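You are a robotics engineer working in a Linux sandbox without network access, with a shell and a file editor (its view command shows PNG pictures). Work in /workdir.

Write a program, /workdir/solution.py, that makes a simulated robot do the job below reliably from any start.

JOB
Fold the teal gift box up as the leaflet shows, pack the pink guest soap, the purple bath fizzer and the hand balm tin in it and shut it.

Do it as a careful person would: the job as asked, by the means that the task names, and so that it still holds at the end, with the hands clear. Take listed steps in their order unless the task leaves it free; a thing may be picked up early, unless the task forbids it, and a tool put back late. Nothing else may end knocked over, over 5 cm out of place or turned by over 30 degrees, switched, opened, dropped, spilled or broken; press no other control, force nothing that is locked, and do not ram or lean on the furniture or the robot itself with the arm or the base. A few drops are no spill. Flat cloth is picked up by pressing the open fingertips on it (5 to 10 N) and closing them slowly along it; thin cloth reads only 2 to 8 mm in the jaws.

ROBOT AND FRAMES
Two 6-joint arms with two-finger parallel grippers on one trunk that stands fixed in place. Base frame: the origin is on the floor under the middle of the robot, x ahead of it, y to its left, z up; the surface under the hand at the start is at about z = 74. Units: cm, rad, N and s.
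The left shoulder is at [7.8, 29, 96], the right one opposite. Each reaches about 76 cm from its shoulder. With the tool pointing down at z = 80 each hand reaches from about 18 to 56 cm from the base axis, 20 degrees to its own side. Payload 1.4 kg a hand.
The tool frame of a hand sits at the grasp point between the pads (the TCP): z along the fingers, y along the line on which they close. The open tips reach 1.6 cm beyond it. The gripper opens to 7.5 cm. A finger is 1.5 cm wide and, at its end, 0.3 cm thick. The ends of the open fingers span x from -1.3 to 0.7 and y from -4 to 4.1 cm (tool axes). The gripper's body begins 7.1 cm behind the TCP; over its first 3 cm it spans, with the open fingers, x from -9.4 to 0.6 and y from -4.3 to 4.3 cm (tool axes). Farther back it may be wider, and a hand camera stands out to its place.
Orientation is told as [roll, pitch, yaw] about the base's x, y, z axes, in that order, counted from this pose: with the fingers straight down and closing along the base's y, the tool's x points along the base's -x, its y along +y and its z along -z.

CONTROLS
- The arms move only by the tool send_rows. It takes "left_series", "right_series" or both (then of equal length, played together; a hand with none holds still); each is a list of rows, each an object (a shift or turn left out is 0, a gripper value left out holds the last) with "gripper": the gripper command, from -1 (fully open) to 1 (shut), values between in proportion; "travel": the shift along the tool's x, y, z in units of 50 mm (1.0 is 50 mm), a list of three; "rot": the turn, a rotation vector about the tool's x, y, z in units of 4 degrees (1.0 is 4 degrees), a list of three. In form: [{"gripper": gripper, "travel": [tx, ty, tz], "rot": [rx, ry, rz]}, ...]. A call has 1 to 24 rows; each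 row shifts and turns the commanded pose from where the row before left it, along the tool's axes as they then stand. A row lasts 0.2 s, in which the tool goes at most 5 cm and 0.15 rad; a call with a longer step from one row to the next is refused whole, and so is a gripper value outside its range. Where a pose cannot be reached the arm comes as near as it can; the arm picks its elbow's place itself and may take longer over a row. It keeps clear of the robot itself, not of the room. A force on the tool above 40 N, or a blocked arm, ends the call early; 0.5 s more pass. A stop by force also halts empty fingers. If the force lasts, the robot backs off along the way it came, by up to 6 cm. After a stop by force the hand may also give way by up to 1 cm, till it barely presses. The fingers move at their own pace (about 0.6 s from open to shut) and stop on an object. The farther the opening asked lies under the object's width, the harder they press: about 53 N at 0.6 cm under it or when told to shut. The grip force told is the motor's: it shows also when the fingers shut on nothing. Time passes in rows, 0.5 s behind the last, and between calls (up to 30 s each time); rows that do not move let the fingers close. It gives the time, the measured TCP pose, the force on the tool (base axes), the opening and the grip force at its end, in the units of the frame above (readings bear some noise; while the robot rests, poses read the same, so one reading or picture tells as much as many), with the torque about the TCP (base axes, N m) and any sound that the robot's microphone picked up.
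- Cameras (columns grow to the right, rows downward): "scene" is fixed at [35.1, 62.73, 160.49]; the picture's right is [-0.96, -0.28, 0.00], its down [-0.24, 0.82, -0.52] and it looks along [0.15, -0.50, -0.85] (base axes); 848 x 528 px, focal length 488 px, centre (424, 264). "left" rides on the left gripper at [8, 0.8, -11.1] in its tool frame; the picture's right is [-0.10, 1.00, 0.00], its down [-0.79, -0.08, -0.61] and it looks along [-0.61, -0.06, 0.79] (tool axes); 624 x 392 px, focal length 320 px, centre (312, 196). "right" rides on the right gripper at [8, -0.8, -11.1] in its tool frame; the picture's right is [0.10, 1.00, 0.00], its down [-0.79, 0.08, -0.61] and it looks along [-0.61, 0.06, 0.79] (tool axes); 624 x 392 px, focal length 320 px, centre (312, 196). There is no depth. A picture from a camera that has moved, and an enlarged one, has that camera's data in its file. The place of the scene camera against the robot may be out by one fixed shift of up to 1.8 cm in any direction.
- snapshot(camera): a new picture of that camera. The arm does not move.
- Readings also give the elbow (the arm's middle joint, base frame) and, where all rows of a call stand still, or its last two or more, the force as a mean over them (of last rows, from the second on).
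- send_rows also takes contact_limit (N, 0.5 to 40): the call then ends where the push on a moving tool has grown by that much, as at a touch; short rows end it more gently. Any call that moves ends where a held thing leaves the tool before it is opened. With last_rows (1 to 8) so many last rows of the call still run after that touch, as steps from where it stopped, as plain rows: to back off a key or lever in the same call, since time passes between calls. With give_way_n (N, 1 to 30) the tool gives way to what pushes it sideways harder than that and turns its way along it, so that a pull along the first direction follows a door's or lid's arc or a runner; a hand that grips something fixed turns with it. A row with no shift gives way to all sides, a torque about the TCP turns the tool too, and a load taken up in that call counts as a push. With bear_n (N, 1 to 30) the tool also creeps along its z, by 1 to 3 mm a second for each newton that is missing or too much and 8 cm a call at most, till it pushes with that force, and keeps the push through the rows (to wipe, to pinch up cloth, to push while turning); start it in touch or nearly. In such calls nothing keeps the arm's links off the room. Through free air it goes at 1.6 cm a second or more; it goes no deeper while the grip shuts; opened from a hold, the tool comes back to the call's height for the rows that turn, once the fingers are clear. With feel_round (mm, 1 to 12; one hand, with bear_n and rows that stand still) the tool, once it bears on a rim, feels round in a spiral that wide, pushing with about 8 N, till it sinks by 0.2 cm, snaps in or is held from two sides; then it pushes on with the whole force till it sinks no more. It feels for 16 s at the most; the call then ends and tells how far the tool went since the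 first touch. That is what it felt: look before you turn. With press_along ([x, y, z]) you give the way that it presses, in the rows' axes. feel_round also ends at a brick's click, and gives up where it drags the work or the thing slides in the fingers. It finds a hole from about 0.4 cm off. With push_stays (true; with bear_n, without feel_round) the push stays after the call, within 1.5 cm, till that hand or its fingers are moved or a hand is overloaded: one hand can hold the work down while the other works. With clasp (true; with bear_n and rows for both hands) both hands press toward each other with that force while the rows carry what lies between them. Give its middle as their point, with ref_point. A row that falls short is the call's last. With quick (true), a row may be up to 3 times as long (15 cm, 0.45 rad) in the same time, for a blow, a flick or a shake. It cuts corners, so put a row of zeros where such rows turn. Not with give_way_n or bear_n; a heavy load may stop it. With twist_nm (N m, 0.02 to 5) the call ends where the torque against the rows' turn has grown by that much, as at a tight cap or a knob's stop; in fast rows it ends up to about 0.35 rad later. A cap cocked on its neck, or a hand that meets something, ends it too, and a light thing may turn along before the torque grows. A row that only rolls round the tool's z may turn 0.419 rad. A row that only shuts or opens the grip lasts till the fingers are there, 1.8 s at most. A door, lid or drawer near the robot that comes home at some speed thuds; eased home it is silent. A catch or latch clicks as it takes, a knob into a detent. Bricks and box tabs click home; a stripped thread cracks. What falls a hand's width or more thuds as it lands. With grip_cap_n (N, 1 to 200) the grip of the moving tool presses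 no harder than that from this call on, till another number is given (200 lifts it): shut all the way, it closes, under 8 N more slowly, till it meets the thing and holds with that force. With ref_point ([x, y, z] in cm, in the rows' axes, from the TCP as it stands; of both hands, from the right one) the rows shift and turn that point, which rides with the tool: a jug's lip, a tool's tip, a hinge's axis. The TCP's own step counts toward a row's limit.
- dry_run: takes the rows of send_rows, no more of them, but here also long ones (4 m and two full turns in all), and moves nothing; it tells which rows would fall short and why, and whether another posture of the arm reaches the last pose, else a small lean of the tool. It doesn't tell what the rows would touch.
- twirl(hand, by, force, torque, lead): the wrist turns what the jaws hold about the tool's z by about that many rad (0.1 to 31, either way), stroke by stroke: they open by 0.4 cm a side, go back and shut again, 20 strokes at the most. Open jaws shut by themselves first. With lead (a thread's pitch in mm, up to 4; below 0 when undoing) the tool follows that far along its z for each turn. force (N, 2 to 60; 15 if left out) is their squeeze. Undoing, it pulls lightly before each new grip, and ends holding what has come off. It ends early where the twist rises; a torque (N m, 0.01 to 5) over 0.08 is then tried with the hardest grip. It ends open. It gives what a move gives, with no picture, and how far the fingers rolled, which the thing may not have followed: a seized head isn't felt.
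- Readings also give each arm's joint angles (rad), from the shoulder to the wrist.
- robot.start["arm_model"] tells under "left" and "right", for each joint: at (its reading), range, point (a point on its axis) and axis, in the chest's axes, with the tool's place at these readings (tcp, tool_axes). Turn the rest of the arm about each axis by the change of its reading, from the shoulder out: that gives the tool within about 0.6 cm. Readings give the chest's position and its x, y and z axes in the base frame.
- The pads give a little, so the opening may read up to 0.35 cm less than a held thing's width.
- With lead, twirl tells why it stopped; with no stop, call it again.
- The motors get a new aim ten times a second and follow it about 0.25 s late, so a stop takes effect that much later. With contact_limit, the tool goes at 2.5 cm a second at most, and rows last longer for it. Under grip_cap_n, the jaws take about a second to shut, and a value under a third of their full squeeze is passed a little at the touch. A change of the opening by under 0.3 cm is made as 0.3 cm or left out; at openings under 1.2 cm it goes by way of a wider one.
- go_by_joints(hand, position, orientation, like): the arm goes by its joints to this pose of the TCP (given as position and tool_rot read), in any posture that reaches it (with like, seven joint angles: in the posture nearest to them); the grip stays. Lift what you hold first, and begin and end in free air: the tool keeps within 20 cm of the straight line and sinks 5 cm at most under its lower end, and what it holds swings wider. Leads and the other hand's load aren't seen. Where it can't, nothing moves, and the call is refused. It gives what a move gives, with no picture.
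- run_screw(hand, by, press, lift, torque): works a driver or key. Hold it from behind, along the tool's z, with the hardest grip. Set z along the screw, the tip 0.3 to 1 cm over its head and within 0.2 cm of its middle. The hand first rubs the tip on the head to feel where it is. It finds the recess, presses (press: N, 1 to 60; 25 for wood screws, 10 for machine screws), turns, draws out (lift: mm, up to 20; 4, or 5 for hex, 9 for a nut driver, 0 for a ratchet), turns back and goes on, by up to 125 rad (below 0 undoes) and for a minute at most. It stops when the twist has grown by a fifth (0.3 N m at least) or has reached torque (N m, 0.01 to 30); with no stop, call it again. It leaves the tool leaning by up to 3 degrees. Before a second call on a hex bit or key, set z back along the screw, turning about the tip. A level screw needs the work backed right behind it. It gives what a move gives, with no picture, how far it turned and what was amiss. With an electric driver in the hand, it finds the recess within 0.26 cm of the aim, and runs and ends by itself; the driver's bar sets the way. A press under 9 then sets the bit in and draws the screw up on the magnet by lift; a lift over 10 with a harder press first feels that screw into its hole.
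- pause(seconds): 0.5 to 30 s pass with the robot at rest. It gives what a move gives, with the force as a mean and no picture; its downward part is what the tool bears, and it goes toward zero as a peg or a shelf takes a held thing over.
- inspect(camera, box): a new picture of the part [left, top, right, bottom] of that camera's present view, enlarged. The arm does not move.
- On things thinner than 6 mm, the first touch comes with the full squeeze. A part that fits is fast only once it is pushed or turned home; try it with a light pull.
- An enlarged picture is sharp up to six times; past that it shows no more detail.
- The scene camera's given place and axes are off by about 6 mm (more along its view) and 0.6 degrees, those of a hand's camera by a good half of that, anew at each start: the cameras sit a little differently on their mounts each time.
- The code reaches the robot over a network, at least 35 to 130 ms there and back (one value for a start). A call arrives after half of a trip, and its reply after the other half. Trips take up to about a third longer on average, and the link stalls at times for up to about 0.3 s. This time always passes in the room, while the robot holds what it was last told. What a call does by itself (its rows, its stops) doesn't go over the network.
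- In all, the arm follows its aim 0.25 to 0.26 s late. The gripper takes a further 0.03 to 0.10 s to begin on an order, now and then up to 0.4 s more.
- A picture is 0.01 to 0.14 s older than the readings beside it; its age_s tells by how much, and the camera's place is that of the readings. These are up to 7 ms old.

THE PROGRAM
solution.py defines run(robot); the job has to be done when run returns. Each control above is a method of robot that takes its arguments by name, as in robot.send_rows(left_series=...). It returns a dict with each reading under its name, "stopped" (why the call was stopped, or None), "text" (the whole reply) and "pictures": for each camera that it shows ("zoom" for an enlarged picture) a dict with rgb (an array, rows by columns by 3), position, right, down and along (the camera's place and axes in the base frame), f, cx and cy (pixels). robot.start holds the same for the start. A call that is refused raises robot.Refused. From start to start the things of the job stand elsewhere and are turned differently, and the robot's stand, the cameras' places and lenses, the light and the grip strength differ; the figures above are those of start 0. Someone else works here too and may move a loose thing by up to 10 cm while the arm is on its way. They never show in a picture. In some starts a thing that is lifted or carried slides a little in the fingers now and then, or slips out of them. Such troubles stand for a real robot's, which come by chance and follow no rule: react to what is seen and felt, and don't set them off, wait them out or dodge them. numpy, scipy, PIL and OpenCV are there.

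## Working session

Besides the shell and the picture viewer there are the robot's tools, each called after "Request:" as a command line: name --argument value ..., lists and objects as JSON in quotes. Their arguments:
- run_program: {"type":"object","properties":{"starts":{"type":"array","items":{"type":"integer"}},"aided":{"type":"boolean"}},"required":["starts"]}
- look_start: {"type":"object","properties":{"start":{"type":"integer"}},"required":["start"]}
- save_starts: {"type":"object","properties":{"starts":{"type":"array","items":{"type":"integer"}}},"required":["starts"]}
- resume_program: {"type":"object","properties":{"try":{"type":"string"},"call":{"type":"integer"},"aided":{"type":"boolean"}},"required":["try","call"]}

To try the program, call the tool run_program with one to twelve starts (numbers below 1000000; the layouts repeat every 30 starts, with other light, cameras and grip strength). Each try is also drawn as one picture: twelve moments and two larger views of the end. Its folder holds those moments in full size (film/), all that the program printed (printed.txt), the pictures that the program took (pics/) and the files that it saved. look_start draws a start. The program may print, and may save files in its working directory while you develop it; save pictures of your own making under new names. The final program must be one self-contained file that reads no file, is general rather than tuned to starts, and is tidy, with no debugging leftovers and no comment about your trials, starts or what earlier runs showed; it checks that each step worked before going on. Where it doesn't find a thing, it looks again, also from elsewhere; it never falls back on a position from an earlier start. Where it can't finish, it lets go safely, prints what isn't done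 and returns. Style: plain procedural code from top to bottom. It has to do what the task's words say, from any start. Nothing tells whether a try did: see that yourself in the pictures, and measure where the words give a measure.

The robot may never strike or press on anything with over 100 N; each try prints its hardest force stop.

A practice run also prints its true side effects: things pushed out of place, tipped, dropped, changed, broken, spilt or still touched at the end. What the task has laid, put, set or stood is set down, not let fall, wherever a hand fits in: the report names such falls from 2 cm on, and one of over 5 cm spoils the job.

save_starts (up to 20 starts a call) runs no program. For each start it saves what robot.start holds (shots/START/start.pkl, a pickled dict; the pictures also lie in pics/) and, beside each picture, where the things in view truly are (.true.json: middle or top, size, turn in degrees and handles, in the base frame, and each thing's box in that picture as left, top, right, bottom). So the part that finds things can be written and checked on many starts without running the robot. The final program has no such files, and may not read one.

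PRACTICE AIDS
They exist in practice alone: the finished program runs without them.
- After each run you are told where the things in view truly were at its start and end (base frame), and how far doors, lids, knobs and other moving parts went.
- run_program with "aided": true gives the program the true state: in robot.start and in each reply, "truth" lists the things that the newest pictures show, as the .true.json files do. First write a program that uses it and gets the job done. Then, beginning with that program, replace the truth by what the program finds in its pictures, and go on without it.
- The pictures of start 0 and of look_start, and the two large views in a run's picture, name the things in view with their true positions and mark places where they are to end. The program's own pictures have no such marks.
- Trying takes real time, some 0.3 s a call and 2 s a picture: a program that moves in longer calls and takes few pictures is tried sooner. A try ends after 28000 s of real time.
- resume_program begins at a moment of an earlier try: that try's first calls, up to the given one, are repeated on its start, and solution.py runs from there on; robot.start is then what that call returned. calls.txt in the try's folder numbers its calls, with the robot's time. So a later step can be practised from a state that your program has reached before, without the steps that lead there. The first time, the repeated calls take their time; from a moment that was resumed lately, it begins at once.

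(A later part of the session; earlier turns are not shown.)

```bash
cd /workdir; cat exph.py
```

```text
import pickle
np.set_printoptions(precision=2,suppress=True,linewidth=200)
LOG=open('log.txt','w')
def log(*a): print(*a,file=LOG,flush=True)
SHORT={'left side':'side-','right side':'side+','left front ear':'fe-','right front ear':'fe+','left back ear':'be-','right back ear':'be+','front wall':'front','wall top':'top','inner wall':'inner','back wall':'back','lid':'lid','left lid wing':'wing-','right lid wing':'wing+','lid flap':'flap'}
class Count:
    def __init__(s,robot,n=0): s.r=robot; s.n=n; s.start=robot.start; s.Refused=robot.Refused; s.truth={}; s.note(robot.start)
    def note(s,r):
        for t in r.get('truth',[]): s.truth[t['name']]=t
        for l in r.get('text','').split('\n'):
            if any(w in l.lower() for w in ('click','thud','sound','heard','crack')): log('  SOUND',l[:200])
    def __getattr__(s,k):
        f=getattr(s.r,k)
        def g(**kw):
            s.n+=1; r=f(**kw); s.note(r); return r
        return g
def save(rig,name):
    pickle.dump(({k:v for k,v in rig.items() if k!='robot'},rig['robot'].n,rig['robot'].truth),open(f'cp_{name}.pkl','wb')); log('CP',name,'call',rig['robot'].n,'t',rig['reply']['time_s'])
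def restore(robot,run,name):
    rig,n,truth=pickle.load(open(f'/workdir/runs/{run}/cp_{name}.pkl','rb')); rig.setdefault('mount',{c:np.zeros(6) for c in HANDS+('scene',)}); rig.setdefault('cast',{}); rig['robot']=Count(robot,n); rig['robot'].truth={**truth,**rig['robot'].truth}; rig['reply']=robot.start if 'left_position' in robot.start else rig['reply']
    return rig
def angs(rig): return {SHORT[t['name'][14:]]:t['now'] for t in rig['robot'].truth.values() if 'now' in t}
def ang(rig,n): return angs(rig)[n]
def boxnow(rig,off=(-.77,.31)):
    b=rig['robot'].truth['teal gift box']
    if 'off' in rig: return flat_pose(b['centre'][0]+rig['off'][0],b['centre'][1]+rig['off'][1],b['yaw']+rig['off'][2])
    return flat_pose(b['centre'][0]+off[0]*.96-off[1]*.29,b['centre'][1]+off[0]*.29+off[1]*.96,b['yaw'])
def st(rig,B,tag='',hands=HANDS):
    r=rig['reply']; s=f"{r['time_s']:.0f} {tag}"
    for h in hands:
        s+=f" {h[0].upper()}{apply(inv(B)@actual(rig,h),rig['tip'][h])} F{np.round(B[:3,:3].T@felt(rig,h),1)}"
    b=rig['robot'].truth['teal gift box']; D=inv(B)@boxnow(rig)
    s+=f" box{D[:2,3].round(1)} {yaw_of(D):.0f} t{b['tilt']}"
    A=angs(rig); old=rig.get('old',{})
    s+=' '+' '.join(f"{k}={v:.1f}" for k,v in A.items() if abs(v-old.get(k,0))>.25); rig['old']={k:(v if abs(v-old.get(k,0))>.25 else old.get(k,0)) for k,v in A.items()}
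    log(s)
def zoom(rig,P,half=60):
    sc=rig['scene']; uv=pixels(sc,apply(inv(camera_pose(sc)),np.array([P])))[0]
    rig['robot'].inspect(camera='scene',box=[int(uv[0]-half*1.6),int(uv[1]-half),int(uv[0]+half*1.6),int(uv[1]+half)])
def begin18(robot):
    rig=connect(robot); rig['robot']=Count(robot); rig['scene']=robot.start['pictures']['scene']
    rig['dq']={'left':np.radians([-0.76,1.26,-0.39,2.69,1.25,7.1]),'right':np.radians([0.09,-0.29,1.57,-0.81,-1.15,-5.56])}
    return rig,flat_pose(41.6,11.6,16.8)@pose(None,(-.77,.31,0))
def swing(R,lean,toward): return turn(cross(heading(toward),UP)*np.radians(lean))@R
def lowtip(R,y=0): return np.array([-.55*np.sign(R[2,0]),y,1.6])
def W(B,p,R,F=(0,0,0),tip=TIP,w=None): return (B@tool_at(p,R,tip),B[:3,:3]@np.array(F,float),w)
def P(T,w=None): return (T,NO_PUSH,w)
def tipnow(rig,B,h): return apply(inv(B)@actual(rig,h),rig['tip'][h])
def away(rig,h):
    s=1 if h=='left' else -1
    transit(rig,{h:P(tool_at((36,s*30,92),aim(180,15,0)))})
def hold(rig,B,h,at,R,n=20,z=.3,zt=11):
    tip=rig['tip'][h]=lowtip(R)
    transit(rig,{h:W(B,(*at,z+1.5),R,tip=tip,w=0)},zt)
    glide(rig,{h:[W(B,(*at,z),R,tip=tip),W(B,(*at,z),R,(0,0,-n),tip)]},.8); st(rig,B,'press',[h])
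def arc(rig,B,h,c,o,w,r,R,a0,a1,f0,f1,step=1.0):
    path=[]
    for a in np.linspace(a0,a1,int(abs(a1-a0)/12)+2)[1:]:
        t=np.radians(a); d=o*np.cos(t)+w*np.sin(t); n=w*np.cos(t)-o*np.sin(t)
        path.append(W(B,c+d*r-n*.13,R,n*(f0+(f1-f0)*(a-a0)/(a1-a0)),rig['tip'][h]))
    glide(rig,{h:path},step)
    p=tipnow(rig,B,h)-c
    st(rig,B,f'arc{a1} at{np.degrees(np.arctan2(p@w,p@o))%360:.0f} r{np.hypot(p@w,p@o):.1f}',[h])
def catch(rig,B,h,edge,out,R,w,push):
    o=heading(out); e=np.array([*edge,.13]); s=np.sign(R[:,1]@o)
    tip=rig['tip'][h]=lowtip(R,w/2*s)
    V=lambda p,F=(0,0,0): W(B,p,R,F,tip,w)
    transit(rig,{h:V(e+o*1.8+UP*1.5)},8)
    glide(rig,{h:[V(e+o*1.8-UP*.3),V(e+o*1.8-UP*.3,(0,0,-3))]},1)
    p=tipnow(rig,B,h); q=e-o*1.2; q[2]=p[2]
    glide(rig,{h:[V(p,-2.5*UP-2*o),V(q,-2.5*UP-2.5*o)]},.8); p=tipnow(rig,B,h); st(rig,B,'slide',[h])
    glide(rig,{h:[V(p,-push*o-1.5*UP)]},.8); st(rig,B,'in',[h])
    return tipnow(rig,B,h)
def tilt(rig,B,h,edge,out,R,top=25,L=24.55,push=4.5,w=7.5):
    o=heading(out); cc=catch(rig,B,h,edge,out,R,w,push)-o*L
    def way(a,f):
        t=np.radians(a); d=o*np.cos(t)+UP*np.sin(t); n=UP*np.cos(t)-o*np.sin(t)
        return W(B,cc+d*L,R,n*f-d*push,rig['tip'][h])
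    glide(rig,{h:[way(1,.5),way(5,.8),way(15,1.2),way(top,1.2)]},1); st(rig,B,'tilt',[h])
    glide(rig,{h:[way(15,.6),way(4,0)]},1.5); st(rig,B,'down',[h])
    glide(rig,{h:[W(B,tipnow(rig,B,h)+o*1.5,R,tip=rig['tip'][h])]},1); st(rig,B,'off',[h])
def fold(rig,B,h,c,out,L,R,w=4,push=5,lift_n=1.,r=4.1,w1=2.5,a0=0):
    o=heading(out); s=np.sign(R[:,1]@o); cc=catch(rig,B,h,np.array(c)+o[:2]*L,out,R,w,push)-o*L
    def way(a):
        t=np.radians(a); d=o*np.cos(t)+UP*np.sin(t); n=UP*np.cos(t)-o*np.sin(t); k=np.clip((a-35)/45,0,1); ww=w+k*(w1-w)
        return W(B,cc+d*(L+k*(r-L)),R,n*lift_n*min(.3+a*.25,4.5-k*1)-d*push*np.clip((60-a)/40,0,1),lowtip(R,ww/2*s),ww)
    for aa in ((5,10,15,20),(30,35),(50,60,70,80)):
        glide(rig,{h:[way(a) for a in aa]},.6)
        if aa[-1]==80: rig['tip'][h]=lowtip(R,w1/2*s)
        st(rig,B,f'up{aa[-1]}',[h])
    return cc+UP*.13
LONG={'fe-':'front ear-','fe+':'front ear+','be-':'back ear-','be+':'back ear+'}
def folds(rig): return {LONG.get(k,k):v for k,v in angs(rig).items()}
def pinch_pose(folds,name,point,into,camera):
    z=np.array([*heading(into)[:2],0]); x=cross(UP,z); x*=np.sign(x[:2]@camera)
    return panel_poses(folds)[name]@pose(np.stack([x,cross(z,x),z],1),(*point,THICK/2))
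def back_off(T,d): return T@pose(None,(0,0,-d))
def grip(rig,h,w,cap=None,rows=1):
    T,F,_=aimed(rig,h); rig['aim'][h]=(T,F,w)
    send(rig,{h:[(rig['command'][h],w)]*rows},**({'grip_cap_n':cap} if cap else {}))
    log('  grip',h,rig['reply'][h+'_grip_width'],rig['reply'][h+'_gripper_force'])
def see(rig): rig['robot'].snapshot(camera='scene')
def drag_by_wall(rig,B,B2,h,v=4):
    G=pinch_pose({'side-':ang(rig,'side-')},'side-',(-14.5,v),0,(0,1 if h=='left' else -1)); rig['tip'][h]=TIP
    transit(rig,{h:P(back_off(B@G,4),4)},8); glide(rig,{h:[P(B@G)]},1.5); grip(rig,h,0,25); st(rig,B,'pinched',[h])
    glide(rig,{h:[P(blend(B,B2,t)@G) for t in np.linspace(0,1,5)]},1.2); st(rig,B2,'dragged',[h])
    grip(rig,h,3); glide(rig,{h:[P(back_off(B2@G,4))]},2); st(rig,B2,'left',[h])
def twist_ear(rig,B,h,s,e,tops,lean=15,a0=0,side=86):
    sg='+-'[s<0]; name=('front' if e<0 else 'back')+' ear'+sg; rig['tip'][h]=TIP; S=ang(rig,'side'+sg)
    def G(a,S): return B@(pinch_pose({'side+':S,name:a},name,(14.4,e*10.9),180+e*lean,(0,e)) if s>0 else pinch_pose({'side-':S,name:a},name,(-14.4,e*10.9),0,(0,-e)))
    T=G(a0,side); T[:3,3]=G(0,S)[:3,3]
    transit(rig,{h:P(back_off(T,4),4)},8); glide(rig,{h:[P(T)]},1.5); st(rig,B,'around',[h]); grip(rig,h,0,20); st(rig,B,'pinched',[h])
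    a=a0
    for top in tops:
        glide(rig,{h:[P(G(x,side)) for x in np.linspace(a,top,int(abs(top-a)/15)+2)]},1.5); st(rig,B,f'to{top}',[h]); a=top
    grip(rig,h,3); glide(rig,{h:[P(back_off(G(a,side),4))]},2); st(rig,B,'left',[h])

def look(rig,B,tag='look',half=80): see(rig); zoom(rig,apply(B,(0,-3,2)),half); st(rig,B,tag,[])
def tilt_by_wall(rig,B,h,crease_v,top,v=4):
    G=pinch_pose({'side-':80},'side-',(-14.4,v),0,(0,1 if h=='left' else -1)); rig['tip'][h]=TIP
    transit(rig,{h:P(back_off(B@G,4),4)},8); glide(rig,{h:[P(B@G)]},1.5); grip(rig,h,0,25); st(rig,B,'pinched',[h])
    def way(a,f=2): return (B@about(np.array([0,crease_v,.13]),np.radians([-np.sign(crease_v)*a,0,0]))@G,UP*f,None)
    glide(rig,{h:[way(a) for a in np.linspace(0,top,5)]},1.5); st(rig,B,'tilted',[h])
    glide(rig,{h:[way(a,0) for a in np.linspace(top,0,5)]},1.5); st(rig,B,'down',[h])
    grip(rig,h,3); glide(rig,{h:[P(back_off(B@G,4))]},2); st(rig,B,'left',[h])
def crush(rig,B,h,c,out,R,goal=160,r=4.3):
    o=heading(out); arc(rig,B,h,c,o,UP,r,R,70,138,0,5)
    for f in (12,17,21,25,29):
        p=tipnow(rig,B,h)-c; a=np.degrees(np.arctan2(p@UP,p@o))
        if a>goal: break
        t=np.radians(a+5); n=unit(UP*np.cos(t)-o*np.sin(t)-.3*UP)
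        glide(rig,{h:[W(B,c+r*(o*np.cos(t)+UP*np.sin(t)),R,n*f,rig['tip'][h])]},.8); st(rig,B,f'force{f} from{a:.0f}',[h])
    arc(rig,B,h,c,o,UP,r,R,150,140,3,3); arc(rig,B,h,c,o,UP,r,R,140,75,2,0)
def twist_ear(rig,B,h,s,e,tops,lean=15,a0=None,side=86):
    sg='+-'[s<0]; name=('front' if e<0 else 'back')+' ear'+sg; rig['tip'][h]=TIP; S=ang(rig,'side'+sg); A=folds(rig)[name]
    def G(a,S): return B@(pinch_pose({'side+':S,name:a},name,(14.4,e*10.9),180+e*lean,(0,e)) if s>0 else pinch_pose({'side-':S,name:a},name,(-14.4,e*10.9),0,(0,-e)))
    for a0 in np.arange(A,A+90,4):
        T=G(a0,side); T[:3,3]=G(A,S)[:3,3]
        if best_joints(rig,h,back_off(T,2))[1]<.3: break
    log('  ear',name,A,a0)
    transit(rig,{h:P(back_off(T,4),4.5)},8); glide(rig,{h:[P(T)]},1.5); st(rig,B,'around',[h]); grip(rig,h,0,20); st(rig,B,'pinched',[h])
    a=a0
    for top in tops:
        glide(rig,{h:[P(G(x,side)) for x in np.linspace(a,top,int(abs(top-a)/15)+2)]},1.5); st(rig,B,f'to{top}',[h]); a=top
    grip(rig,h,2.5); glide(rig,{h:[P(back_off(G(a,side),4))]},2); st(rig,B,'left',[h])
def tilt_by_wall(rig,B,h,crease_v,top,v=5.5):
    G=pinch_pose({'side-':85},'side-',(-14.4,v),-22,(0,1)); rig['tip'][h]=TIP
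    transit(rig,{h:P(back_off(B@G,4),4)},8); glide(rig,{h:[P(B@G)]},1.5); grip(rig,h,0,25); st(rig,B,'pinched',[h])
    def way(a,f=2): return (B@about(np.array([0,crease_v,.13]),np.radians([-np.sign(crease_v)*a,0,0]))@G,UP*f,None)
    glide(rig,{h:[way(a) for a in np.linspace(0,top,5)]},1.5); st(rig,B,'tilted',[h])
    glide(rig,{h:[way(a,0) for a in np.linspace(top,0,5)]},1.5); st(rig,B,'down',[h])
    grip(rig,h,3); glide(rig,{h:[P(back_off(B@G,4))]},2); st(rig,B,'left',[h])
def retreat(rig,h,d=6): glide(rig,{h:[P(back_off(actual(rig,h),.5)),P(back_off(actual(rig,h),d))]},2.5)
def under(rig,B,h,edge,out,R,depth=1.5):
    o=heading(out); e=np.array([*edge,0]); tip=rig['tip'][h]=TIP
    V=lambda p,F=(0,0,0): W(B,p,R,F,tip,0)
    glide(rig,{h:[V(e+o*2+UP*2),V(e+o*2),V(e+o*2,(0,0,-2.5))]},1)
    p=tipnow(rig,B,h); q=e-o*depth; q[2]=p[2]
    glide(rig,{h:[V(p,-2*UP-2*o),V(q,-2*UP-2*o)]},.8); st(rig,B,'under',[h])


def begin(robot):
    rig=connect(Count(robot)); p=rig['scene']=dict(robot.start['pictures']['scene']); C=camera_pose(p)
    p['cast']=rig['cast']['scene']=colour_cast(p,C); B,sc=find_blank(p,C); log('scene',B[:2,3],yaw_of(B),sc,p['cast'])
    B=survey(rig,B); b=rig['robot'].truth['teal gift box']
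    rig['off']=np.r_[B[:2,3]-b['centre'][:2],yaw_of(B)-b['yaw']]
    log('box',B[:2,3],yaw_of(B),'off',rig['off'],'t',rig['reply']['time_s'])
    return rig,B
def rise(rig,h,d=5): glide(rig,{h:[P(actual(rig,h)),P(pose(None,(0,0,d))@actual(rig,h))]},2)
ITEMS={'soap':'pink guest soap','fizzer':'purple bath fizzer','tin':'hand balm tin'}
def move_item(rig,name,to,yaw_to=None,z_to=0,h='right'):
    see(rig); t=rig['robot'].truth[ITEMS[name]]; at=np.r_[np.array(t['centre'][:2])+rig['off'][:2],TABLE+.5]; rig['tip'][h]=TIP
    best=None
    for lean in (0,12,24,36):
        for face in ([t['yaw'],t['yaw']+180] if name=='soap' else [180,200,160,220]):
            for tw in (0,180):
                T=tool_at(at,aim(face,lean,face+tw)); q,m=best_joints(rig,h,T)
                f2=face if yaw_to is None else face+wrap(2*(yaw_to-t['yaw']))/2
                T2=tool_at((*to,TABLE+.55+z_to),aim(f2,lean,f2+tw)); q2,m2=best_joints(rig,h,T2)
                if best is None and m<.1 and m2<.1 and min(q[2],q2[2])>.8: best=(T,T2)
    T,T2=best; up=pose(None,(0,0,4))
    transit(rig,{h:P(up@T,7.5)},8); glide(rig,{h:[P(T)]},1.5); grip(rig,h,0,15)
    transit(rig,{h:P(up@T2)},8); glide(rig,{h:[P(T2)]},1.5); grip(rig,h,6.5); glide(rig,{h:[P(up@up@T2)]},3)
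def twist_ear(rig,B,h,s,e,tops,side=88):
    sg='+-'[s<0]; name=('front' if e<0 else 'back')+' ear'+sg; rig['tip'][h]=TIP; S=ang(rig,'side'+sg); A=folds(rig)[name]
    def G(a,S): return B@pinch_pose({'side'+sg:S,name:a},name,((14.85,e*12.1) if s>0 else (-14.4,e*10.9)),90+s*90+(e*6 if s>0 else 0),(0,e*s))
    for a0 in np.arange(A,A+90,4):
        T=G(a0,side); T[:3,3]=G(A,S)[:3,3]
        if best_joints(rig,h,back_off(T,2))[1]<.3: break
    log('  ear',name,A,a0)
    transit(rig,{h:P(back_off(T,4),4.5)},8); glide(rig,{h:[P(T)]},1.5); grip(rig,h,0,20); st(rig,B,'pinched',[h])
    a=a0
    for top in tops:
        glide(rig,{h:[P(G(x,side)) for x in np.linspace(a,top,int(abs(top-a)/15)+2)]},1.5); st(rig,B,f'to{top}',[h]); a=top
    grip(rig,h,2.5); glide(rig,{h:[P(back_off(G(a,side),4))]},2); st(rig,B,'left',[h])

def tilt_by_wall(rig,B,h,crease_v,top,v=4):
    G=pinch_pose({'side-':87},'side-',(-14.4,v),-15 if h=='left' else 15,(0,SIDE[h])); rig['tip'][h]=TIP
    transit(rig,{h:P(back_off(B@G,4),3)},8); glide(rig,{h:[P(B@G)]},1.5); grip(rig,h,0,25); st(rig,B,'pinched',[h])
    def way(a,f=2): return (B@about(np.array([0,crease_v,.13]),np.radians([-np.sign(crease_v)*a,0,0]))@G,UP*f,None)
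    glide(rig,{h:[way(a) for a in np.linspace(0,top,5)]},1.5); st(rig,B,'tilted',[h])
    glide(rig,{h:[way(a,0) for a in np.linspace(top,0,5)]},1.5); st(rig,B,'down',[h])
    grip(rig,h,3); glide(rig,{h:[P(back_off(B@G,4))]},2); st(rig,B,'left',[h])
```

```bash
cd /workdir; cat src/c_vis.py; for r in 039_start48 040_start48 042_start48 044_start48 045_start48; do echo "=== $r"; awk '/^def run\(/{p=1} p' runs/$r/solution.py; done
```

```text
# ---------------------------------------------------------------- pictures

GRID = 0.5                                # cm a pixel in views from above
GRID_X, GRID_Y = np.arange(0, 100, GRID), np.arange(-70, 85, GRID)


def camera_pose(picture):
    u, _, vt = np.linalg.svd(np.stack([picture["right"], picture["down"], picture["along"]], axis=1))
    return pose(u @ vt, picture["position"])


def pixels(picture, points):
    """Pixel places of points given in the camera's frame."""
    depth = np.maximum(points[..., 2:], 0.5)
    return points[..., :2] / depth * picture["f"] + (picture["cx"] - 0.5, picture["cy"] - 0.5)


def in_view(picture, points, margin=3):
    height, width = picture["rgb"].shape[:2]
    places = pixels(picture, points)
    return (points[..., 2] > 3) & (places > margin).all(-1) & (places < (width - 1 - margin, height - 1 - margin)).all(-1)


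def sample(image, places):
    flat = places.reshape(-1, places.shape[-2], 2).astype(np.float32)
    values = cv2.remap(image, flat[..., 0], flat[..., 1], cv2.INTER_LINEAR, borderMode=cv2.BORDER_REPLICATE)
    return values.reshape(places.shape[:-1] + image.shape[2:])


def tealness(picture):
    rgb = cv2.GaussianBlur(picture["rgb"].astype(np.float32), (0, 0), 0.8) + 6
    return np.log(rgb[..., 1] / rgb[..., 0]) - picture.get("cast", 0)


def from_above(picture, camera, image, height=0.0):
    """An image of the picture's size, laid on a level plane: rows along x, columns along y; and what of it is in view."""
    x, y = np.meshgrid(GRID_X, GRID_Y, indexing="ij")
    points = apply(inv(camera), np.stack([x, y, np.full(x.shape, TABLE + height)], axis=-1))
    return sample(image, pixels(picture, points)), in_view(picture, points)


def colour_cast(picture, camera):
    """How much greener than usual a camera shows the blank, which has to be in view."""
    teal, seen = from_above(picture, camera, tealness(picture))
    seen &= (np.abs(GRID_X - 46) < 24)[:, None] & (np.abs(GRID_Y - 22) < 38)
    return np.percentile(teal[seen], 92) - 0.62


def find_blank(picture, camera):
    """Where the flat blank covers the most teal, and the share of it that is seen teal."""
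    teal, seen = from_above(picture, camera, tealness(picture), THICK)
    votes = cv2.copyMakeBorder((np.where(teal > TEAL, 1.0, -0.3) * seen).astype(np.float32), 72, 72, 72, 72, cv2.BORDER_CONSTANT)
    best = (-np.inf, None)
    for yaw in range(0, 360, 3):
        shape = np.zeros((145, 145), np.float32)
        for panel in PANELS.values():
            corners = panel["outline"] @ flat_pose(0, 0, yaw)[:2, :2].T / GRID + 72
            cv2.fillPoly(shape, [np.round(corners[:, ::-1] * 16).astype(np.int32)], 1.0, shift=4)
        score = cv2.matchTemplate(votes, shape, cv2.TM_CCORR) / shape.sum()
        row, column = np.unravel_index(score.argmax(), score.shape)
        if score[row, column] > best[0]:
            best = (score[row, column], flat_pose(GRID_X[row], GRID_Y[column], yaw))
    return best[1], best[0]


def covered(poses, eye, points, short_of=None):
    """Which rays from the eye through the points meet a panel (at least `short_of` cm before the point)."""
    hit = np.zeros(len(points), bool)
    for name, T in poses.items():
        back = inv(T)
        e, p = apply(back, eye), apply(back, points)
        t = (THICK / 2 - e[2]) / (p[:, 2] - e[2] + 1e-9)
        ok = (t > 0) & ~hit
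        if short_of is not None:
            ok &= (1 - t) * np.linalg.norm(p - e, axis=1) > short_of
        at = (e + t[ok, None] * (p[ok] - e))[:, :2]
        within = inside(at, PANELS[name]["outline"])
        if name == "floor":
            within &= ~(inside(at, SLOTS[0]) | inside(at, SLOTS[1]))
        hit[ok] |= within
    return hit


def fit_flat(picture, view, reaches=(24, 12, 6, 3, 3)):
    """Fits the view (box frame to camera frame) to the flat blank's outline. Also gives the fit's
    information matrix, and how many points of the outline agree with it."""
    teal = tealness(picture)
    poses = panel_poses({})
    rim, out = RIM["at"][~RIM["crease"]], RIM["out"][~RIM["crease"]]
    for reach in reaches:
        eye = inv(view)[:3, 3]
        at = rim + np.where(((eye - rim) * out).sum(1) > 0, -1, 1)[:, None] * UP * THICK / 2
        points = apply(view, at)
        places = pixels(picture, points)
        along = pixels(picture, apply(view, at + 0.1 * np.cross(UP, out))) - places
        normals = along[:, ::-1] * (1, -1) / (np.linalg.norm(along, axis=1)[:, None] + 1e-9)
        normals *= np.sign(((pixels(picture, apply(view, at + 0.1 * out)) - places) * normals).sum(1))[:, None]
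        use = in_view(picture, points) & ~covered(poses, eye, rim + 0.4 * out)
        if use.sum() < 20:
            return view, np.zeros((6, 6)), 0
        points, places, normals = points[use], places[use], normals[use]
        steps = np.arange(-reach - 3, reach + 3.1, 0.5)
        profile = sample(teal, places[:, None] + normals[:, None] * steps[:, None])
        drop = (profile[:, 4:-8] - profile[:, 8:-4]) * ((profile[:, :-12] > TEAL) & (profile[:, 12:] < TEAL - 0.1))
        drop *= 1 - 0.3 * np.abs(steps[6:-6]) / reach
        found = drop.max(1) > 0.15
        points, normals, off = points[found], normals[found], steps[6:-6][drop.argmax(1)][found]
        slope = np.c_[normals, -(normals * points[:, :2]).sum(1) / points[:, 2]] * (picture["f"] / points[:, 2:])
        J = np.c_[slope, np.cross(points, slope)]
        x = np.zeros(6)
        for scale in (reach, reach / 2, reach / 4, max(reach / 6, 0.7)):
            weight = 1 / (1 + ((J @ x - off) / scale) ** 2) ** 2
            information = J.T @ (J * weight[:, None]) + np.diag([0.5] * 3 + [200] * 3)
            x = np.linalg.solve(information, J.T @ (weight * off))
        view = nudge(x) @ view
    return view, information, int((np.abs(J @ x - off) < 1.2).sum())


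def find_apexes(pictures, mount):
    """Pixel places of the two open fingertips: the tops of what stays dark in all of a hand's pictures."""
    green = np.median([cv2.GaussianBlur(p["rgb"][..., 1].astype(np.float32), (0, 0), 0.6) for p in pictures], axis=0)
    places = []
    for u, v in np.round(pixels(pictures[0], apply(inv(mount), APEXES))).astype(int):
        patch = cv2.resize(green[v - 30:v + 40, u - 35:u + 35], None, fx=4, fy=4, interpolation=cv2.INTER_LINEAR)
        dark = patch < (np.percentile(patch[-40:], 8) + np.median(patch[:60])) / 2
        count, labels, stats, _ = cv2.connectedComponentsWithStats(dark.astype(np.uint8))
        if count < 2:
            return None
        rows, columns = np.nonzero(labels == 1 + stats[1:, cv2.CC_STAT_AREA].argmax())
        top = rows < rows.min() + 8
        places.append((u - 35 + (columns[top].mean() - 1.5) / 4, v - 30 + (rows.min() - 2) / 4))
    return np.array(places)
=== 039_start48
def run(robot):
    rig,B=begin(robot); save(rig,'cal')
    transit(rig,{'right':W(B,(-6,-10,14),aim(240,20,40),w=0)}); transit(rig,{'left':W(B,(12,14,14),aim(110,20,300),w=7.5)})
    see(rig)
    Rf=swing(aim(90,25,270),8,180); Rn=swing(aim(270,30,90),8,0)
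    hold(rig,B,'right',(-11.5,-1),aim(270,20,90),12)
    tilt(rig,B,'left',(14.9,2),0,Rf,30)
    rise(rig,'right'); st(rig,B,'free',[]); B=boxnow(rig)
    hold(rig,B,'left',(11.5,1),aim(90,20,270),12)
    tilt(rig,B,'right',(-14.9,-2),180,Rn,30)
    rise(rig,'left'); st(rig,B,'free',[]); B=boxnow(rig); save(rig,'tilted')
    hold(rig,B,'left',(3,2),swing(aim(90,35,270),20,180))
    R=swing(aim(270,30,90),15,0)
    c=fold(rig,B,'right',(-9.65,-3),180,5.25,R)
    crush(rig,B,'right',c,180,R)
    away(rig,'left'); B=boxnow(rig)
    hold(rig,B,'right',(-2,1),swing(aim(270,20,90),30,0))
    R=swing(aim(90,25,270),10,180)
    c=fold(rig,B,'left',(9.65,3),0,5.25,R,w=7)
    crush(rig,B,'left',c,0,R); save(rig,'sides')
=== 040_start48
def run(robot):
    rig=restore(robot,'039_start48','sides'); B=boxnow(rig)
    park(rig,'right'); park(rig,'left')
    move_item(rig,'soap',(33,-34),0); move_item(rig,'fizzer',(43,-35)); park(rig,'right')
    drag_by_wall(rig,B,flat_pose(40,0,0),'left'); see(rig); B=boxnow(rig); log(B[:3,3],yaw_of(B))
    save(rig,'dragged')
    hold(rig,B,'left',(0,17),aim(90,35,270),10)
    twist_ear(rig,B,'right',-1,-1,(160,90)); B=boxnow(rig)
    twist_ear(rig,B,'right',1,-1,(160,90))
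    park(rig,'left'); B=boxnow(rig)
    hold(rig,B,'right',(0,-16.5),aim(270,35,90),12)
    twist_ear(rig,B,'left',1,1,(160,90)); B=boxnow(rig)
    twist_ear(rig,B,'left',-1,1,(160,90))
    save(rig,'ears')
    look(rig,B)
=== 042_start48
def run(robot):
    rig=restore(robot,'040_start48','ears'); B=boxnow(rig); h='right'
    twist_ear(rig,B,'left',1,1,(160,90)); B=boxnow(rig)
    rise(rig,'right'); park(rig,'right')
    hold(rig,B,'left',(0,17),aim(90,35,270),10)
    twist_ear(rig,B,'right',1,-1,(160,90)); B=boxnow(rig)
    save(rig,'ears')
    hold(rig,B,h,(1,-11.3),aim(270,42,90),18)
    tilt_by_wall(rig,B,'left',-8.15,38)
    R=swing(aim(180,25,90),8,0); retreat(rig,h); rig['tip'][h]=TIP
    transit(rig,{h:W(B,(-2,-22,6),R,w=0)}); rig['robot'].snapshot(camera='right'); st(rig,B,'seen',[h]); B=boxnow(rig)
    hold(rig,B,'left',(2,2),aim(90,40,270),22)
    under(rig,B,h,(-2,-19.1),270,R)
    c=np.array([-2,-8.15,.13])
    for a0,a1 in ((0,40),(40,80)):
        arc(rig,B,h,c,heading(270),UP,9.3,R,a0,a1,2,2)
    if ang(rig,'front')<50: return
    R=aim(180,14,0); s=np.sign(R[1,1]); p=tipnow(rig,B,h)
    glide(rig,{h:[W(B,p,R,(0,2,0))]},1)
    tip=rig['tip'][h]=lowtip(R,4.0*s)
    glide(rig,{h:[W(B,p+(0,.3,0),R,(0,2,0),tip,7.5)]},.6); st(rig,B,'opened',[h])
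    save(rig,'front')
    c=np.array([-2,-8.15,5.43])
    for a0,a1,f in ((-10,25,5),(25,55,7),(55,70,7)):
        arc(rig,B,h,c,UP,heading(90),3.8,R,a0,a1,f,f)
    save(rig,'over')
    retreat(rig,'left',12); st(rig,B,'alone',[h])
    for a0,a1,f in ((70,85,8),(85,100,9),(100,115,9),(115,130,8)):
        arc(rig,B,h,c,UP,heading(90),3.8,R,a0,a1,f,f)
    save(rig,'down'); rig['robot'].snapshot(camera='right')
    p=tipnow(rig,B,h)
    for wd,z,f in ((5,2.6,6),(3.5,2,5),(2,1.8,3),(1.2,1.8,2)):
        rig['tip'][h]=lowtip(R,(wd/2+.1)*s)
        glide(rig,{h:[W(B,(-2,min(p[1],-8.3+wd),z),R,(0,0,-f),rig['tip'][h],wd)]*2},.6); st(rig,B,f'close{wd} {rig["reply"]["right_grip_width"]} {rig["reply"]["right_gripper_force"]}',[h])
    grip(rig,h,0,30); st(rig,B,'shut',[h]); save(rig,'shut')
    rig['robot'].snapshot(camera='right')
    grip(rig,h,2); st(rig,B,'open',[h])
=== 044_start48
def run(robot):
    rig=restore(robot,'042_start48','over'); B=boxnow(rig); h='right'
    R=aim(180,14,0); s=np.sign(R[1,1]); tip=rig['tip'][h]
    retreat(rig,'left',12); park(rig,'left'); st(rig,B,'alone',[h])
    def way(b,f):
        r=3.5+1.0*max(b,0)/90; t=np.radians(b); v=-7.3+r*np.cos(t); wd=v+8.3+np.interp(b,(0,30),(1,0))
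        return W(B,(-2.4,v,5.5-r*np.sin(t)),R,(0,0,-f),lowtip(R,wd/2*s),wd)
    for bs in (((-10,8),(5,9),(20,9)),((35,9),(50,9),(65,9)),((72,5),(72,0))):
        ws=[way(b,f) for b,f in bs]; w=ws[-1]; rig['tip'][h]=lowtip(R,w[2]/2*s)
        glide(rig,{h:ws},.5,grip_cap_n=55); st(rig,B,f'b{bs[-1]} w{w[2]:.1f} {rig["reply"]["right_grip_width"]} {rig["reply"]["right_gripper_force"]}',[h])
    save(rig,'down')
    p=tipnow(rig,B,h); rig['tip'][h]=lowtip(R)
    glide(rig,{h:[W(B,(p[0],-7.8,p[2]),R,tip=lowtip(R),w=0)]*3}); st(rig,B,f'shut {rig["reply"]["right_grip_width"]} {rig["reply"]["right_gripper_force"]}',[h]); save(rig,'shut')
    log(rig['reply']['text'][:600])
    rig['robot'].snapshot(camera='right')
    grip(rig,h,2); st(rig,B,'open',[h])
    if ang(rig,'inner')+ang(rig,'top')>172:
        retreat(rig,h,10); rig['robot'].snapshot(camera='right'); st(rig,B,'gone',[h]); save(rig,'tray')
=== 045_start48
def run(robot):
    rig=restore(robot,'044_start48','tray'); B=boxnow(rig); h='right'
    R=aim(270,8,90); hold(rig,B,h,(-1,-7.8),R,5,z=5.7,zt=8); tip=rig['tip'][h]
    for f in (10,15,20,25,30):
        glide(rig,{h:[W(B,(-1,-7.8,5.6),R,(0,0,-f),tip)]},.8); st(rig,B,f'f{f}',[h])
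        log([l for l in rig['reply']['text'].split('\n') if not l.startswith(('left_','right_','chest','time'))],[k for k in rig['reply'] if not k.startswith(('left_','right_'))])
    rise(rig,h,6); st(rig,B,'gone',[h]); rig['robot'].snapshot(camera='right'); park(rig,h); look(rig,B); save(rig,'tray')
```

```bash
cd /workdir; cat design.py; cat mock.py; cat dev.py; cat lg.sh; ls runs/045_start48 runs/045_start48/pics; cat shots/18/pics/*scene*.true.json | head -c 5000
```

```text
from dev import *
from scipy.spatial import cKDTree
START=pickle.load(open('shots/0/start.pkl','rb'))
ARM={h:make_arm(START,h) for h in HANDS}
Q0={h:read_joints(START,h) for h in HANDS}
def hand_cloud(w):
    pts=[]
    for z in np.arange(1.6,-7.2,-0.6):
        xlo=np.interp(-z,[-1.6,3.2,4.5,5.5,8],[-0.5,-5,-8,-9.4,-9.4])
        t=np.interp(-z,[-1.6,1.5,5.6,7],[0.2,0.7,2.4,4.3])
        for x in np.linspace(xlo,0.6,max(2,int((0.6-xlo)/0.8))):
            for s in (1,-1):
                pts.append((x,s*min(4.5,max(t,w/2+min(t,0.9))),z)); pts.append((x,s*w/2,z))
    for z in (-7.1,-8.6,-10.1):
        for x in np.linspace(-9.4,0.6,9):
            for y in np.linspace(-4.3,4.3,7): pts.append((x,y,z))
    for z in np.arange(-10,-24,-1.5):
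        for a in np.arange(0,6.28,0.5): pts.append((-4.4+3.3*np.cos(a),3.3*np.sin(a),z))
    for x in (6.5,8,9.7):
        for y in (-2.1,0,2.1):
            for z in (-10.3,-12,-13.8): pts.append((x,y,z))
    for x in np.arange(0,7,1.2):
        for y in (-1.5,1.5): pts.append((x,y,-13.5))
    return np.array(pts)
CL={}
def cloud(h,T,w):
    if w not in CL: CL[w]=hand_cloud(w)
    return apply(T,CL[w])
def ik(h,T):
    q,miss=solve_joints(ARM[h],T,Q0[h])
    if miss>0.05:
        az=np.arctan2(T[1,3]-ARM[h]['point'][0][1],T[0,3]-6)
        for roll in (-1.5,0,1.5):
            q1=Q0[h].copy(); q1[5]=roll
            q2,m2=solve_joints(ARM[h],T,q1)
            if m2<miss: q,miss=q2,m2
    r=ARM[h]['range']; marg=np.minimum(q-r[:,0],r[:,1]-q)
    return q,miss,marg
def stretch(h,q):
    _,p,a=forward(ARM[h],q)
    return np.linalg.norm(np.cross(p[3]-p[1],a[1]))
def report(h,T,tag=''):
    q,miss,marg=ik(h,T)
    return f"{tag} {h[0]} miss{miss:.1f} marg{marg.min():.2f}(j{marg.argmin()}) str{stretch(h,q):.1f} q{q}"
def gap(Tl,wl,Tr,wr):
    return cKDTree(cloud('left',Tl,wl)).query(cloud('right',Tr,wr))[0].min()
def box_cloud(B,folds,names=None):
    pts=[]
    for n,T in panel_poses(folds).items():
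        if names and n not in names: continue
        o=PANELS[n]['outline']; lo,hi=o.min(0),o.max(0)
        g=np.array([(a,b) for a in np.arange(lo[0]+.01,hi[0],.5) for b in np.arange(lo[1]+.01,hi[1],.5)])
        g=g[inside(g,o)]; pts.append(apply(B@T,np.c_[g,np.full(len(g),.13)]))
    return np.vstack(pts)
if 0:
    for h in HANDS:
        print(ARM[h]['range'].T); T,p,a=forward(ARM[h],Q0[h]); print(Q0[h]); print(apply(inv(T),p)); print(p)
    print(np.linalg.norm(np.cross(p[2]-p[1],a[1])),np.linalg.norm(np.cross(p[3]-p[2],a[1])))
    for y in (0,4,8):
        for f in (180,200,270):
            print(report('right',tool_at((40,y,74.3),aim(f)),f'hold {y} {f}'))
    for x,y in ((55.7,10),(55.7,15),(53.7,15),(24.3,12),(22,12)):
        s=1 if x>40 else -1
        for f,l2 in ((90,0),(90,20),(90,35),(270,0),(270,20)):
            R=turn(np.array([-1.,0,0])*np.radians(l2))@aim(f,8,180 if s>0 else 0)
            tip=np.array([0,2*np.sign(R[0,1]*s),1.6])
            T=tool_at((x,y,74),R,tip); c=cloud('left',T,4)
            print(report('left',T,f'side {x},{y} f{f} l{l2}'),'minx',c[:,0].min().round(1))
def swing(R,lean,toward): return turn(cross(heading(toward),UP)*np.radians(lean))@R
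def lowtip(R,y=0): return np.array([-.55*np.sign(R[2,0]),y,1.6])
STIFF=np.array([80.0,80,80,10,10,10])
def commanded(h,T,tip,F,dq=0):
    q=ik(h,T)[0]; _,p,a=forward(ARM[h],q); J=np.cross(a,apply(T,tip)-p)/100
    return forward(ARM[h],q-dq+J@F/STIFF)[0]
def compl(h,T,tip):
    q=ik(h,T)[0]; _,p,a=forward(ARM[h],q); J=np.cross(a,apply(T,tip)-p)/100
    return 100*J.T@(J/STIFF[:,None])
def check(B,folds,hands,skip=()):
    """hands: {h:(p,R,tip,w,F)} in the box frame"""
    s=''; C={}; A={}
    bc=box_cloud(B,folds); bc=bc[bc[:,2]>TABLE+.6]; tree=cKDTree(bc) if len(bc) else None
    for h,(p,R,tip,w,F) in hands.items():
        T=B@tool_at(p,R,tip); q,miss,marg=ik(h,T); marg[2]=9
        C[h]=(commanded(h,T,tip,B[:3,:3]@np.array(F,float)),w); A[h]=(T,w)
        c=cloud(h,T,w); far=np.linalg.norm(c-apply(T,tip),axis=1)>2.5
        low=c[(c[:,2]<90)&(c[:,2]>78)]
        s+=f"{h[0]}:el{q[2]:.1f} m{marg.min():.1f}j{marg.argmin()} x{low[:,0].min():.0f} z{c[far,2].min()-74:.1f} b{tree.query(c[far])[0].min() if tree else 9:.1f}{' MISS' if miss>.1 else ''} "
    if len(hands)==2: s+=f"gap{gap(*C['left'],*C['right']):.1f}/{gap(*A['left'],*A['right']):.1f}"
    return s
def holder(p,R,n=20): return ((*p,.3),R,lowtip(R),0,(0,0,-n))
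def folder(c,out,L,R,a,w,F,r=None):
    o=heading(out); t=np.radians(a); d=o*np.cos(t)+UP*np.sin(t); n=UP*np.cos(t)-o*np.sin(t)
    return (np.array([*c,.13])+d*(r or L),R,lowtip(R,w/2*np.sign(R[:,1]@o)),w,n*F[0]-d*F[1])
def pinch_pose(folds,name,point,into,camera):
    z=np.array([*heading(into)[:2],0]); x=cross(UP,z); x*=np.sign(x[:2]@camera)
    return panel_poses(folds)[name]@pose(np.stack([x,cross(z,x),z],1),(*point,THICK/2))
def pin(T,w=0): return (T[:3,3],T[:3,:3],np.zeros(3),w,(0,0,0))
"""Kinematic stand-in for smoke tests: python3 mock.py START"""
import sys,os,pickle,copy,numpy as np,cv2,time
sys.path.insert(0,'/workdir'); os.makedirs('/tmp/mock',exist_ok=True); os.chdir('/tmp/mock')
import solution as S
from scipy.spatial.transform import Rotation
class Robot:
    class Refused(Exception): pass
    def __init__(s,n,start=None):
        import json
        s.start=pickle.load(open(f'/workdir/shots/{n}/start.pkl','rb')); th=[]
        for c in ['scene','left','right']: th+=json.load(open(f'/workdir/shots/{n}/pics/000_{c}.true.json'))['things']
        s.truth=list({t['name']:t for t in th}.values()); s.start['truth']=s.truth
        b={t['name']:t for t in th}['teal gift box']; s.B=S.flat_pose(*b['centre'][:2],b['yaw']); s.folds={}
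        s.arm={h:S.make_arm(s.start,h) for h in S.HANDS}; s.q={h:S.read_joints(s.start,h) for h in S.HANDS}
        s.cmd={h:S.read_pose(s.start,h) for h in S.HANDS}; s.w={h:7.5 for h in S.HANDS}; s.t=0
        s.M={h:S.inv(s.cmd[h])@S.camera_pose(s.start['pictures'][h]) for h in S.HANDS}
    def reply(s):
        r={'time_s':s.t,'stopped':None,'text':'','pictures':{},'truth':s.truth}
        for h in S.HANDS:
            T=S.forward(s.arm[h],s.q[h])[0]; r[h+'_position']=T[:3,3]; r[h+'_tool_rot']=Rotation.from_matrix(T[:3,:3]@np.diag([-1.,1,-1])).as_euler('xyz')
            r[h+'_joint angles']=np.insert(s.q[h],2,0); r[h+'_grip_width']=max(s.w[h],.22); r[h+'_gripper_force']=0; r[h+'_force']=[0,0,0]
        return r
    def send_rows(s,left_series=None,right_series=None,**kw):
        for h,rows in (('left',left_series),('right',right_series)):
            assert rows is None or 1<=len(rows)<=24
            for r in rows or []:
                tr=np.array(r['travel'])*5; ro=np.radians(np.array(r['rot'])*4); assert np.linalg.norm(tr)<=5.001 and np.linalg.norm(ro)<=.1501,(tr,ro)
                s.cmd[h]=s.cmd[h]@S.pose(S.turn(ro),tr); s.w[h]=(1-r['gripper'])*3.75
                s.q[h],m=S.solve_joints(s.arm[h],s.cmd[h],s.q[h])
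                if m>.5: print('mock short',h,round(m,1),round(s.t))
        s.t+=.55+.2*len(left_series or right_series); return s.reply()
    def pause(s,seconds): s.t+=seconds; return s.reply()
    def snapshot(s,camera):
        p=dict(s.start['pictures'][camera]); s.t+=.1
        if camera!='scene':
            C=S.forward(s.arm[camera],s.q[camera])[0]@s.M[camera]; p.update(position=C[:3,3],right=C[:3,0],down=C[:3,1],along=C[:3,2])
        C=S.camera_pose(p); im=np.zeros_like(p['rgb']); im[:]=(160,138,100)
        for n,T in S.panel_poses(s.folds).items():
            o=S.PANELS[n]['outline']; P=S.apply(S.inv(C)@s.B@T,np.c_[o,np.full(len(o),.13)])
            if (P[:,2]>1).all(): cv2.fillPoly(im,[(S.pixels(p,P)*16).astype(np.int32)],(55,110,115),cv2.LINE_AA,4)
        if camera!='scene':
            for y in (-1,1):
                P=S.apply(S.inv(s.M[camera]),[(.55,y*(s.w[camera]/2+.15),1.6),(.55,y*s.w[camera]/2,-5),(.55,y*(s.w[camera]/2+2),-5)])
                cv2.fillPoly(im,[(S.pixels(p,P)*16).astype(np.int32)],(30,30,30),cv2.LINE_AA,4)
        p['rgb']=im; return {'pictures':{camera:p,'zoom':p},'text':'','time_s':s.t,'truth':s.truth}
    def inspect(s,camera,box): return s.snapshot(camera)
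if __name__=='__main__':
    r=Robot(int(sys.argv[1])); t=time.time()
    if len(sys.argv)>2:
        rig=pickle.load(open(f'/workdir/runs/{sys.argv[2]}/cp_{sys.argv[3]}.pkl','rb')); r.truth=list(rig[2].values()); rig=rig[0]
        r.q={h:S.read_joints(rig['reply'],h) for h in S.HANDS}; r.cmd=dict(rig['command']); r.start={**r.start,**r.reply(),'pictures':r.start['pictures']}
    S.run(r); print('done',r.t,'cpu',time.time()-t); os.system("grep -E 'MISS|STOP' log.txt | head; tail -%s log.txt"%os.environ.get('N',3))
import json,glob,pickle,numpy as np,cv2
from PIL import Image
for _f in ['a_core','b_model','c_vis']:
    exec(compile(open(f'/workdir/src/{_f}.py').read(),_f,'exec'))
np.set_printoptions(precision=2,suppress=True,linewidth=170)
def load(f):
    p=json.load(open(f[:-4]+'.json')); p={k:(np.array(v) if isinstance(v,list) else v) for k,v in p.items()}; p['rgb']=np.array(Image.open(f).convert('RGB')); return p
def true_box(things):
    T={t['name']:t for t in things}; b=T['teal gift box']
    # refine by pivots
    return flat_pose(b['centre'][0],b['centre'][1],b['yaw'])
def start_truth(s):
    th=[]
    for c in ['scene','left','right']: th+=json.load(open(f'/workdir/shots/{s}/pics/000_{c}.true.json'))['things']
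    return th
def draw(p,view,folds={},col=(255,0,0),im=None):
    im=p['rgb'].copy() if im is None else im
    for n,T in panel_poses(folds).items():
        o=PANELS[n]['outline']; P=apply(view@T,np.c_[o,np.full(len(o),THICK/2)])
        if (P[:,2]<1).any(): continue
        cv2.polylines(im,[(pixels(p,P)*16).astype(np.int32)],True,col,1,cv2.LINE_AA,4)
    return im
#!/bin/bash
n=$(ls -d /workdir/runs/* | tail -1 | xargs basename | cut -d_ -f1); n=${1:-$n}
for d in /workdir/runs/${n}_*; do echo "== $d"; sed -E 's/ +/ /g; s/\[ /[/g; s/ \]/]/g' $d/log.txt; grep -A12 Traceback $d/printed.txt | tail -8; done
runs/045_start48:
calls.txt
cp_tray.pkl
film
film.png
log.txt
pics
printed.txt
solution.py

runs/045_start48/pics:
238_right.json
238_right.png
248_right.json
248_right.png
250_scene.json
250_scene.png
251_zoom.json
251_zoom.png
{"time_s": 0.0, "things": [{"name": "teal gift box", "centre": [41.6, 11.6, 74.1], "size": [19.3, 16.3, 0.3], "yaw": 17.0, "tilt": 0, "foot_top_z": [74.0, 74.3], "box": [331, 222, 482, 339]}, {"name": "pink guest soap", "centre": [29.4, -14.4, 75.2], "size": [7.8, 5.0, 2.4], "yaw": -113.0, "tilt": 0, "foot_top_z": [74.0, 76.4], "box": [361, 403, 402, 461]}, {"name": "teal gift box inside", "top": [41.5, 11.8, 74.3], "size": [16.6, 12.6], "yaw": 17.0}, {"name": "purple bath fizzer", "centre": [48.6, -14.2, 75.1], "size": [4.8, 4.8, 2.2], "yaw": 37.0, "tilt": 0, "foot_top_z": [74.0, 76.2], "box": [489, 373, 523, 409]}, {"name": "hand balm tin", "centre": [52.4, -26.2, 75.0], "size": [5.2, 5.2, 2.0], "yaw": 71.0, "tilt": 0, "foot_top_z": [74.0, 76.0], "box": [547, 436, 586, 477]}, {"name": "teal gift box left side", "centre": [29.8, 8.0, 74.1], "moves": "turns", "axis": [-0.29, 0.96, 0.0], "pivot": [32.3, 8.8, 74.1], "now": 0.0, "shut_open": [90.0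, 0.0], "box": [305, 273, 384, 355]}, {"name": "teal gift box left front ear", "centre": [32.9, -2.3, 74.1], "handles": [[34.6, -4.1, 74.1]], "moves": "turns", "axis": [-0.96, -0.29, 0.0], "pivot": [32.0, 0.5, 74.1], "now": -0.0, "shut_open": [90.0, 0.0], "box": [357, 338, 405, 378]}, {"name": "teal gift box left back ear", "centre": [26.7, 18.3, 74.1], "handles": [[27.0, 20.8, 74.1]], "moves": "turns", "axis": [0.96, 0.29, 0.0], "pivot": [27.4, 15.5, 74.1], "now": 0.0, "shut_open": [90.0, 0.0], "box": [294, 252, 331, 287]}, {"name": "teal gift box front wall", "centre": [44.7, 1.2, 74.1], "moves": "turns", "axis": [-0.96, -0.29, 0.0], "pivot": [43.9, 3.8, 74.1], "now": -0.0, "shut_open": [90.0, 0.0], "box": [386, 281, 503, 363]}, {"name": "teal gift box back wall", "centre": [38.4, 22.0, 74.1], "moves": "turns", "axis": [0.96, 0.29, 0.0], "pivot": [39.2, 19.4, 74.1], "now": -0.0, "shut_open": [90.0, 0.0], "box": [315, 205, 423, 272]}, {"name": "teal gift box wall top", "centre": [45.6, -1.6, 74.1], "moves": "turns", "axis": [-0.96, -0.29, 0.0], "pivot": [45.5, -1.3, 74.1], "now": -0.0, "shut_open": [90.0, 0.0], "box": [407, 302, 503, 364]}, {"name": "teal gift box left lid wing", "centre": [24.5, 28.9, 74.1], "handles": [[22.6, 29.6, 74.1]], "moves": "turns", "axis": [-0.29, 0.96, 0.0], "pivot": [26.6, 29.1, 74.1], "now": 0.0, "shut_open": [90.0, 0.0], "box": [260, 202, 315, 252]}, {"name": "teal gift box inner wall", "centre": [46.4, -4.4, 74.1], "handles": [[47.0, -6.2, 74.1]], "moves": "turns", "axis": [-0.96, -0.29, 0.0], "pivot": [45.7, -1.9, 74.1], "now": -0.0, "shut_open": [90.0, 0.0], "box": [409, 305, 522, 388]}, {"name": "teal gift box lid", "centre": [35.4, 31.8, 74.1], "moves": "turns", "axis": [0.96, 0.29, 0.0], "pivot": [37.6, 24.5, 74.1], "now": 0.0, "shut_open":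 [90.0, 0.0], "box": [275, 176, 405, 251]}, {"name": "teal gift box right side", "centre": [53.3, 15.2, 74.1], "moves": "turns", "axis": [0.29, -0.96, 0.0], "pivot": [50.8, 14.4, 74.1], "now": 0.0, "shut_open": [90.0, 0.0], "box": [425, 211, 505, 279]}, {"name": "teal gift box right front ear", "centre": [56.5, 4.9, 74.1], "handles": [[56.7, 2.6, 74.1]], "moves": "turns", "axis": [-0.96, -0.29, 0.0], "pivot": [55.7, 7.7, 74.1], "now": -0.0, "shut_open": [90.0, 0.0], "box": [482, 265, 522, 303]}]}
```

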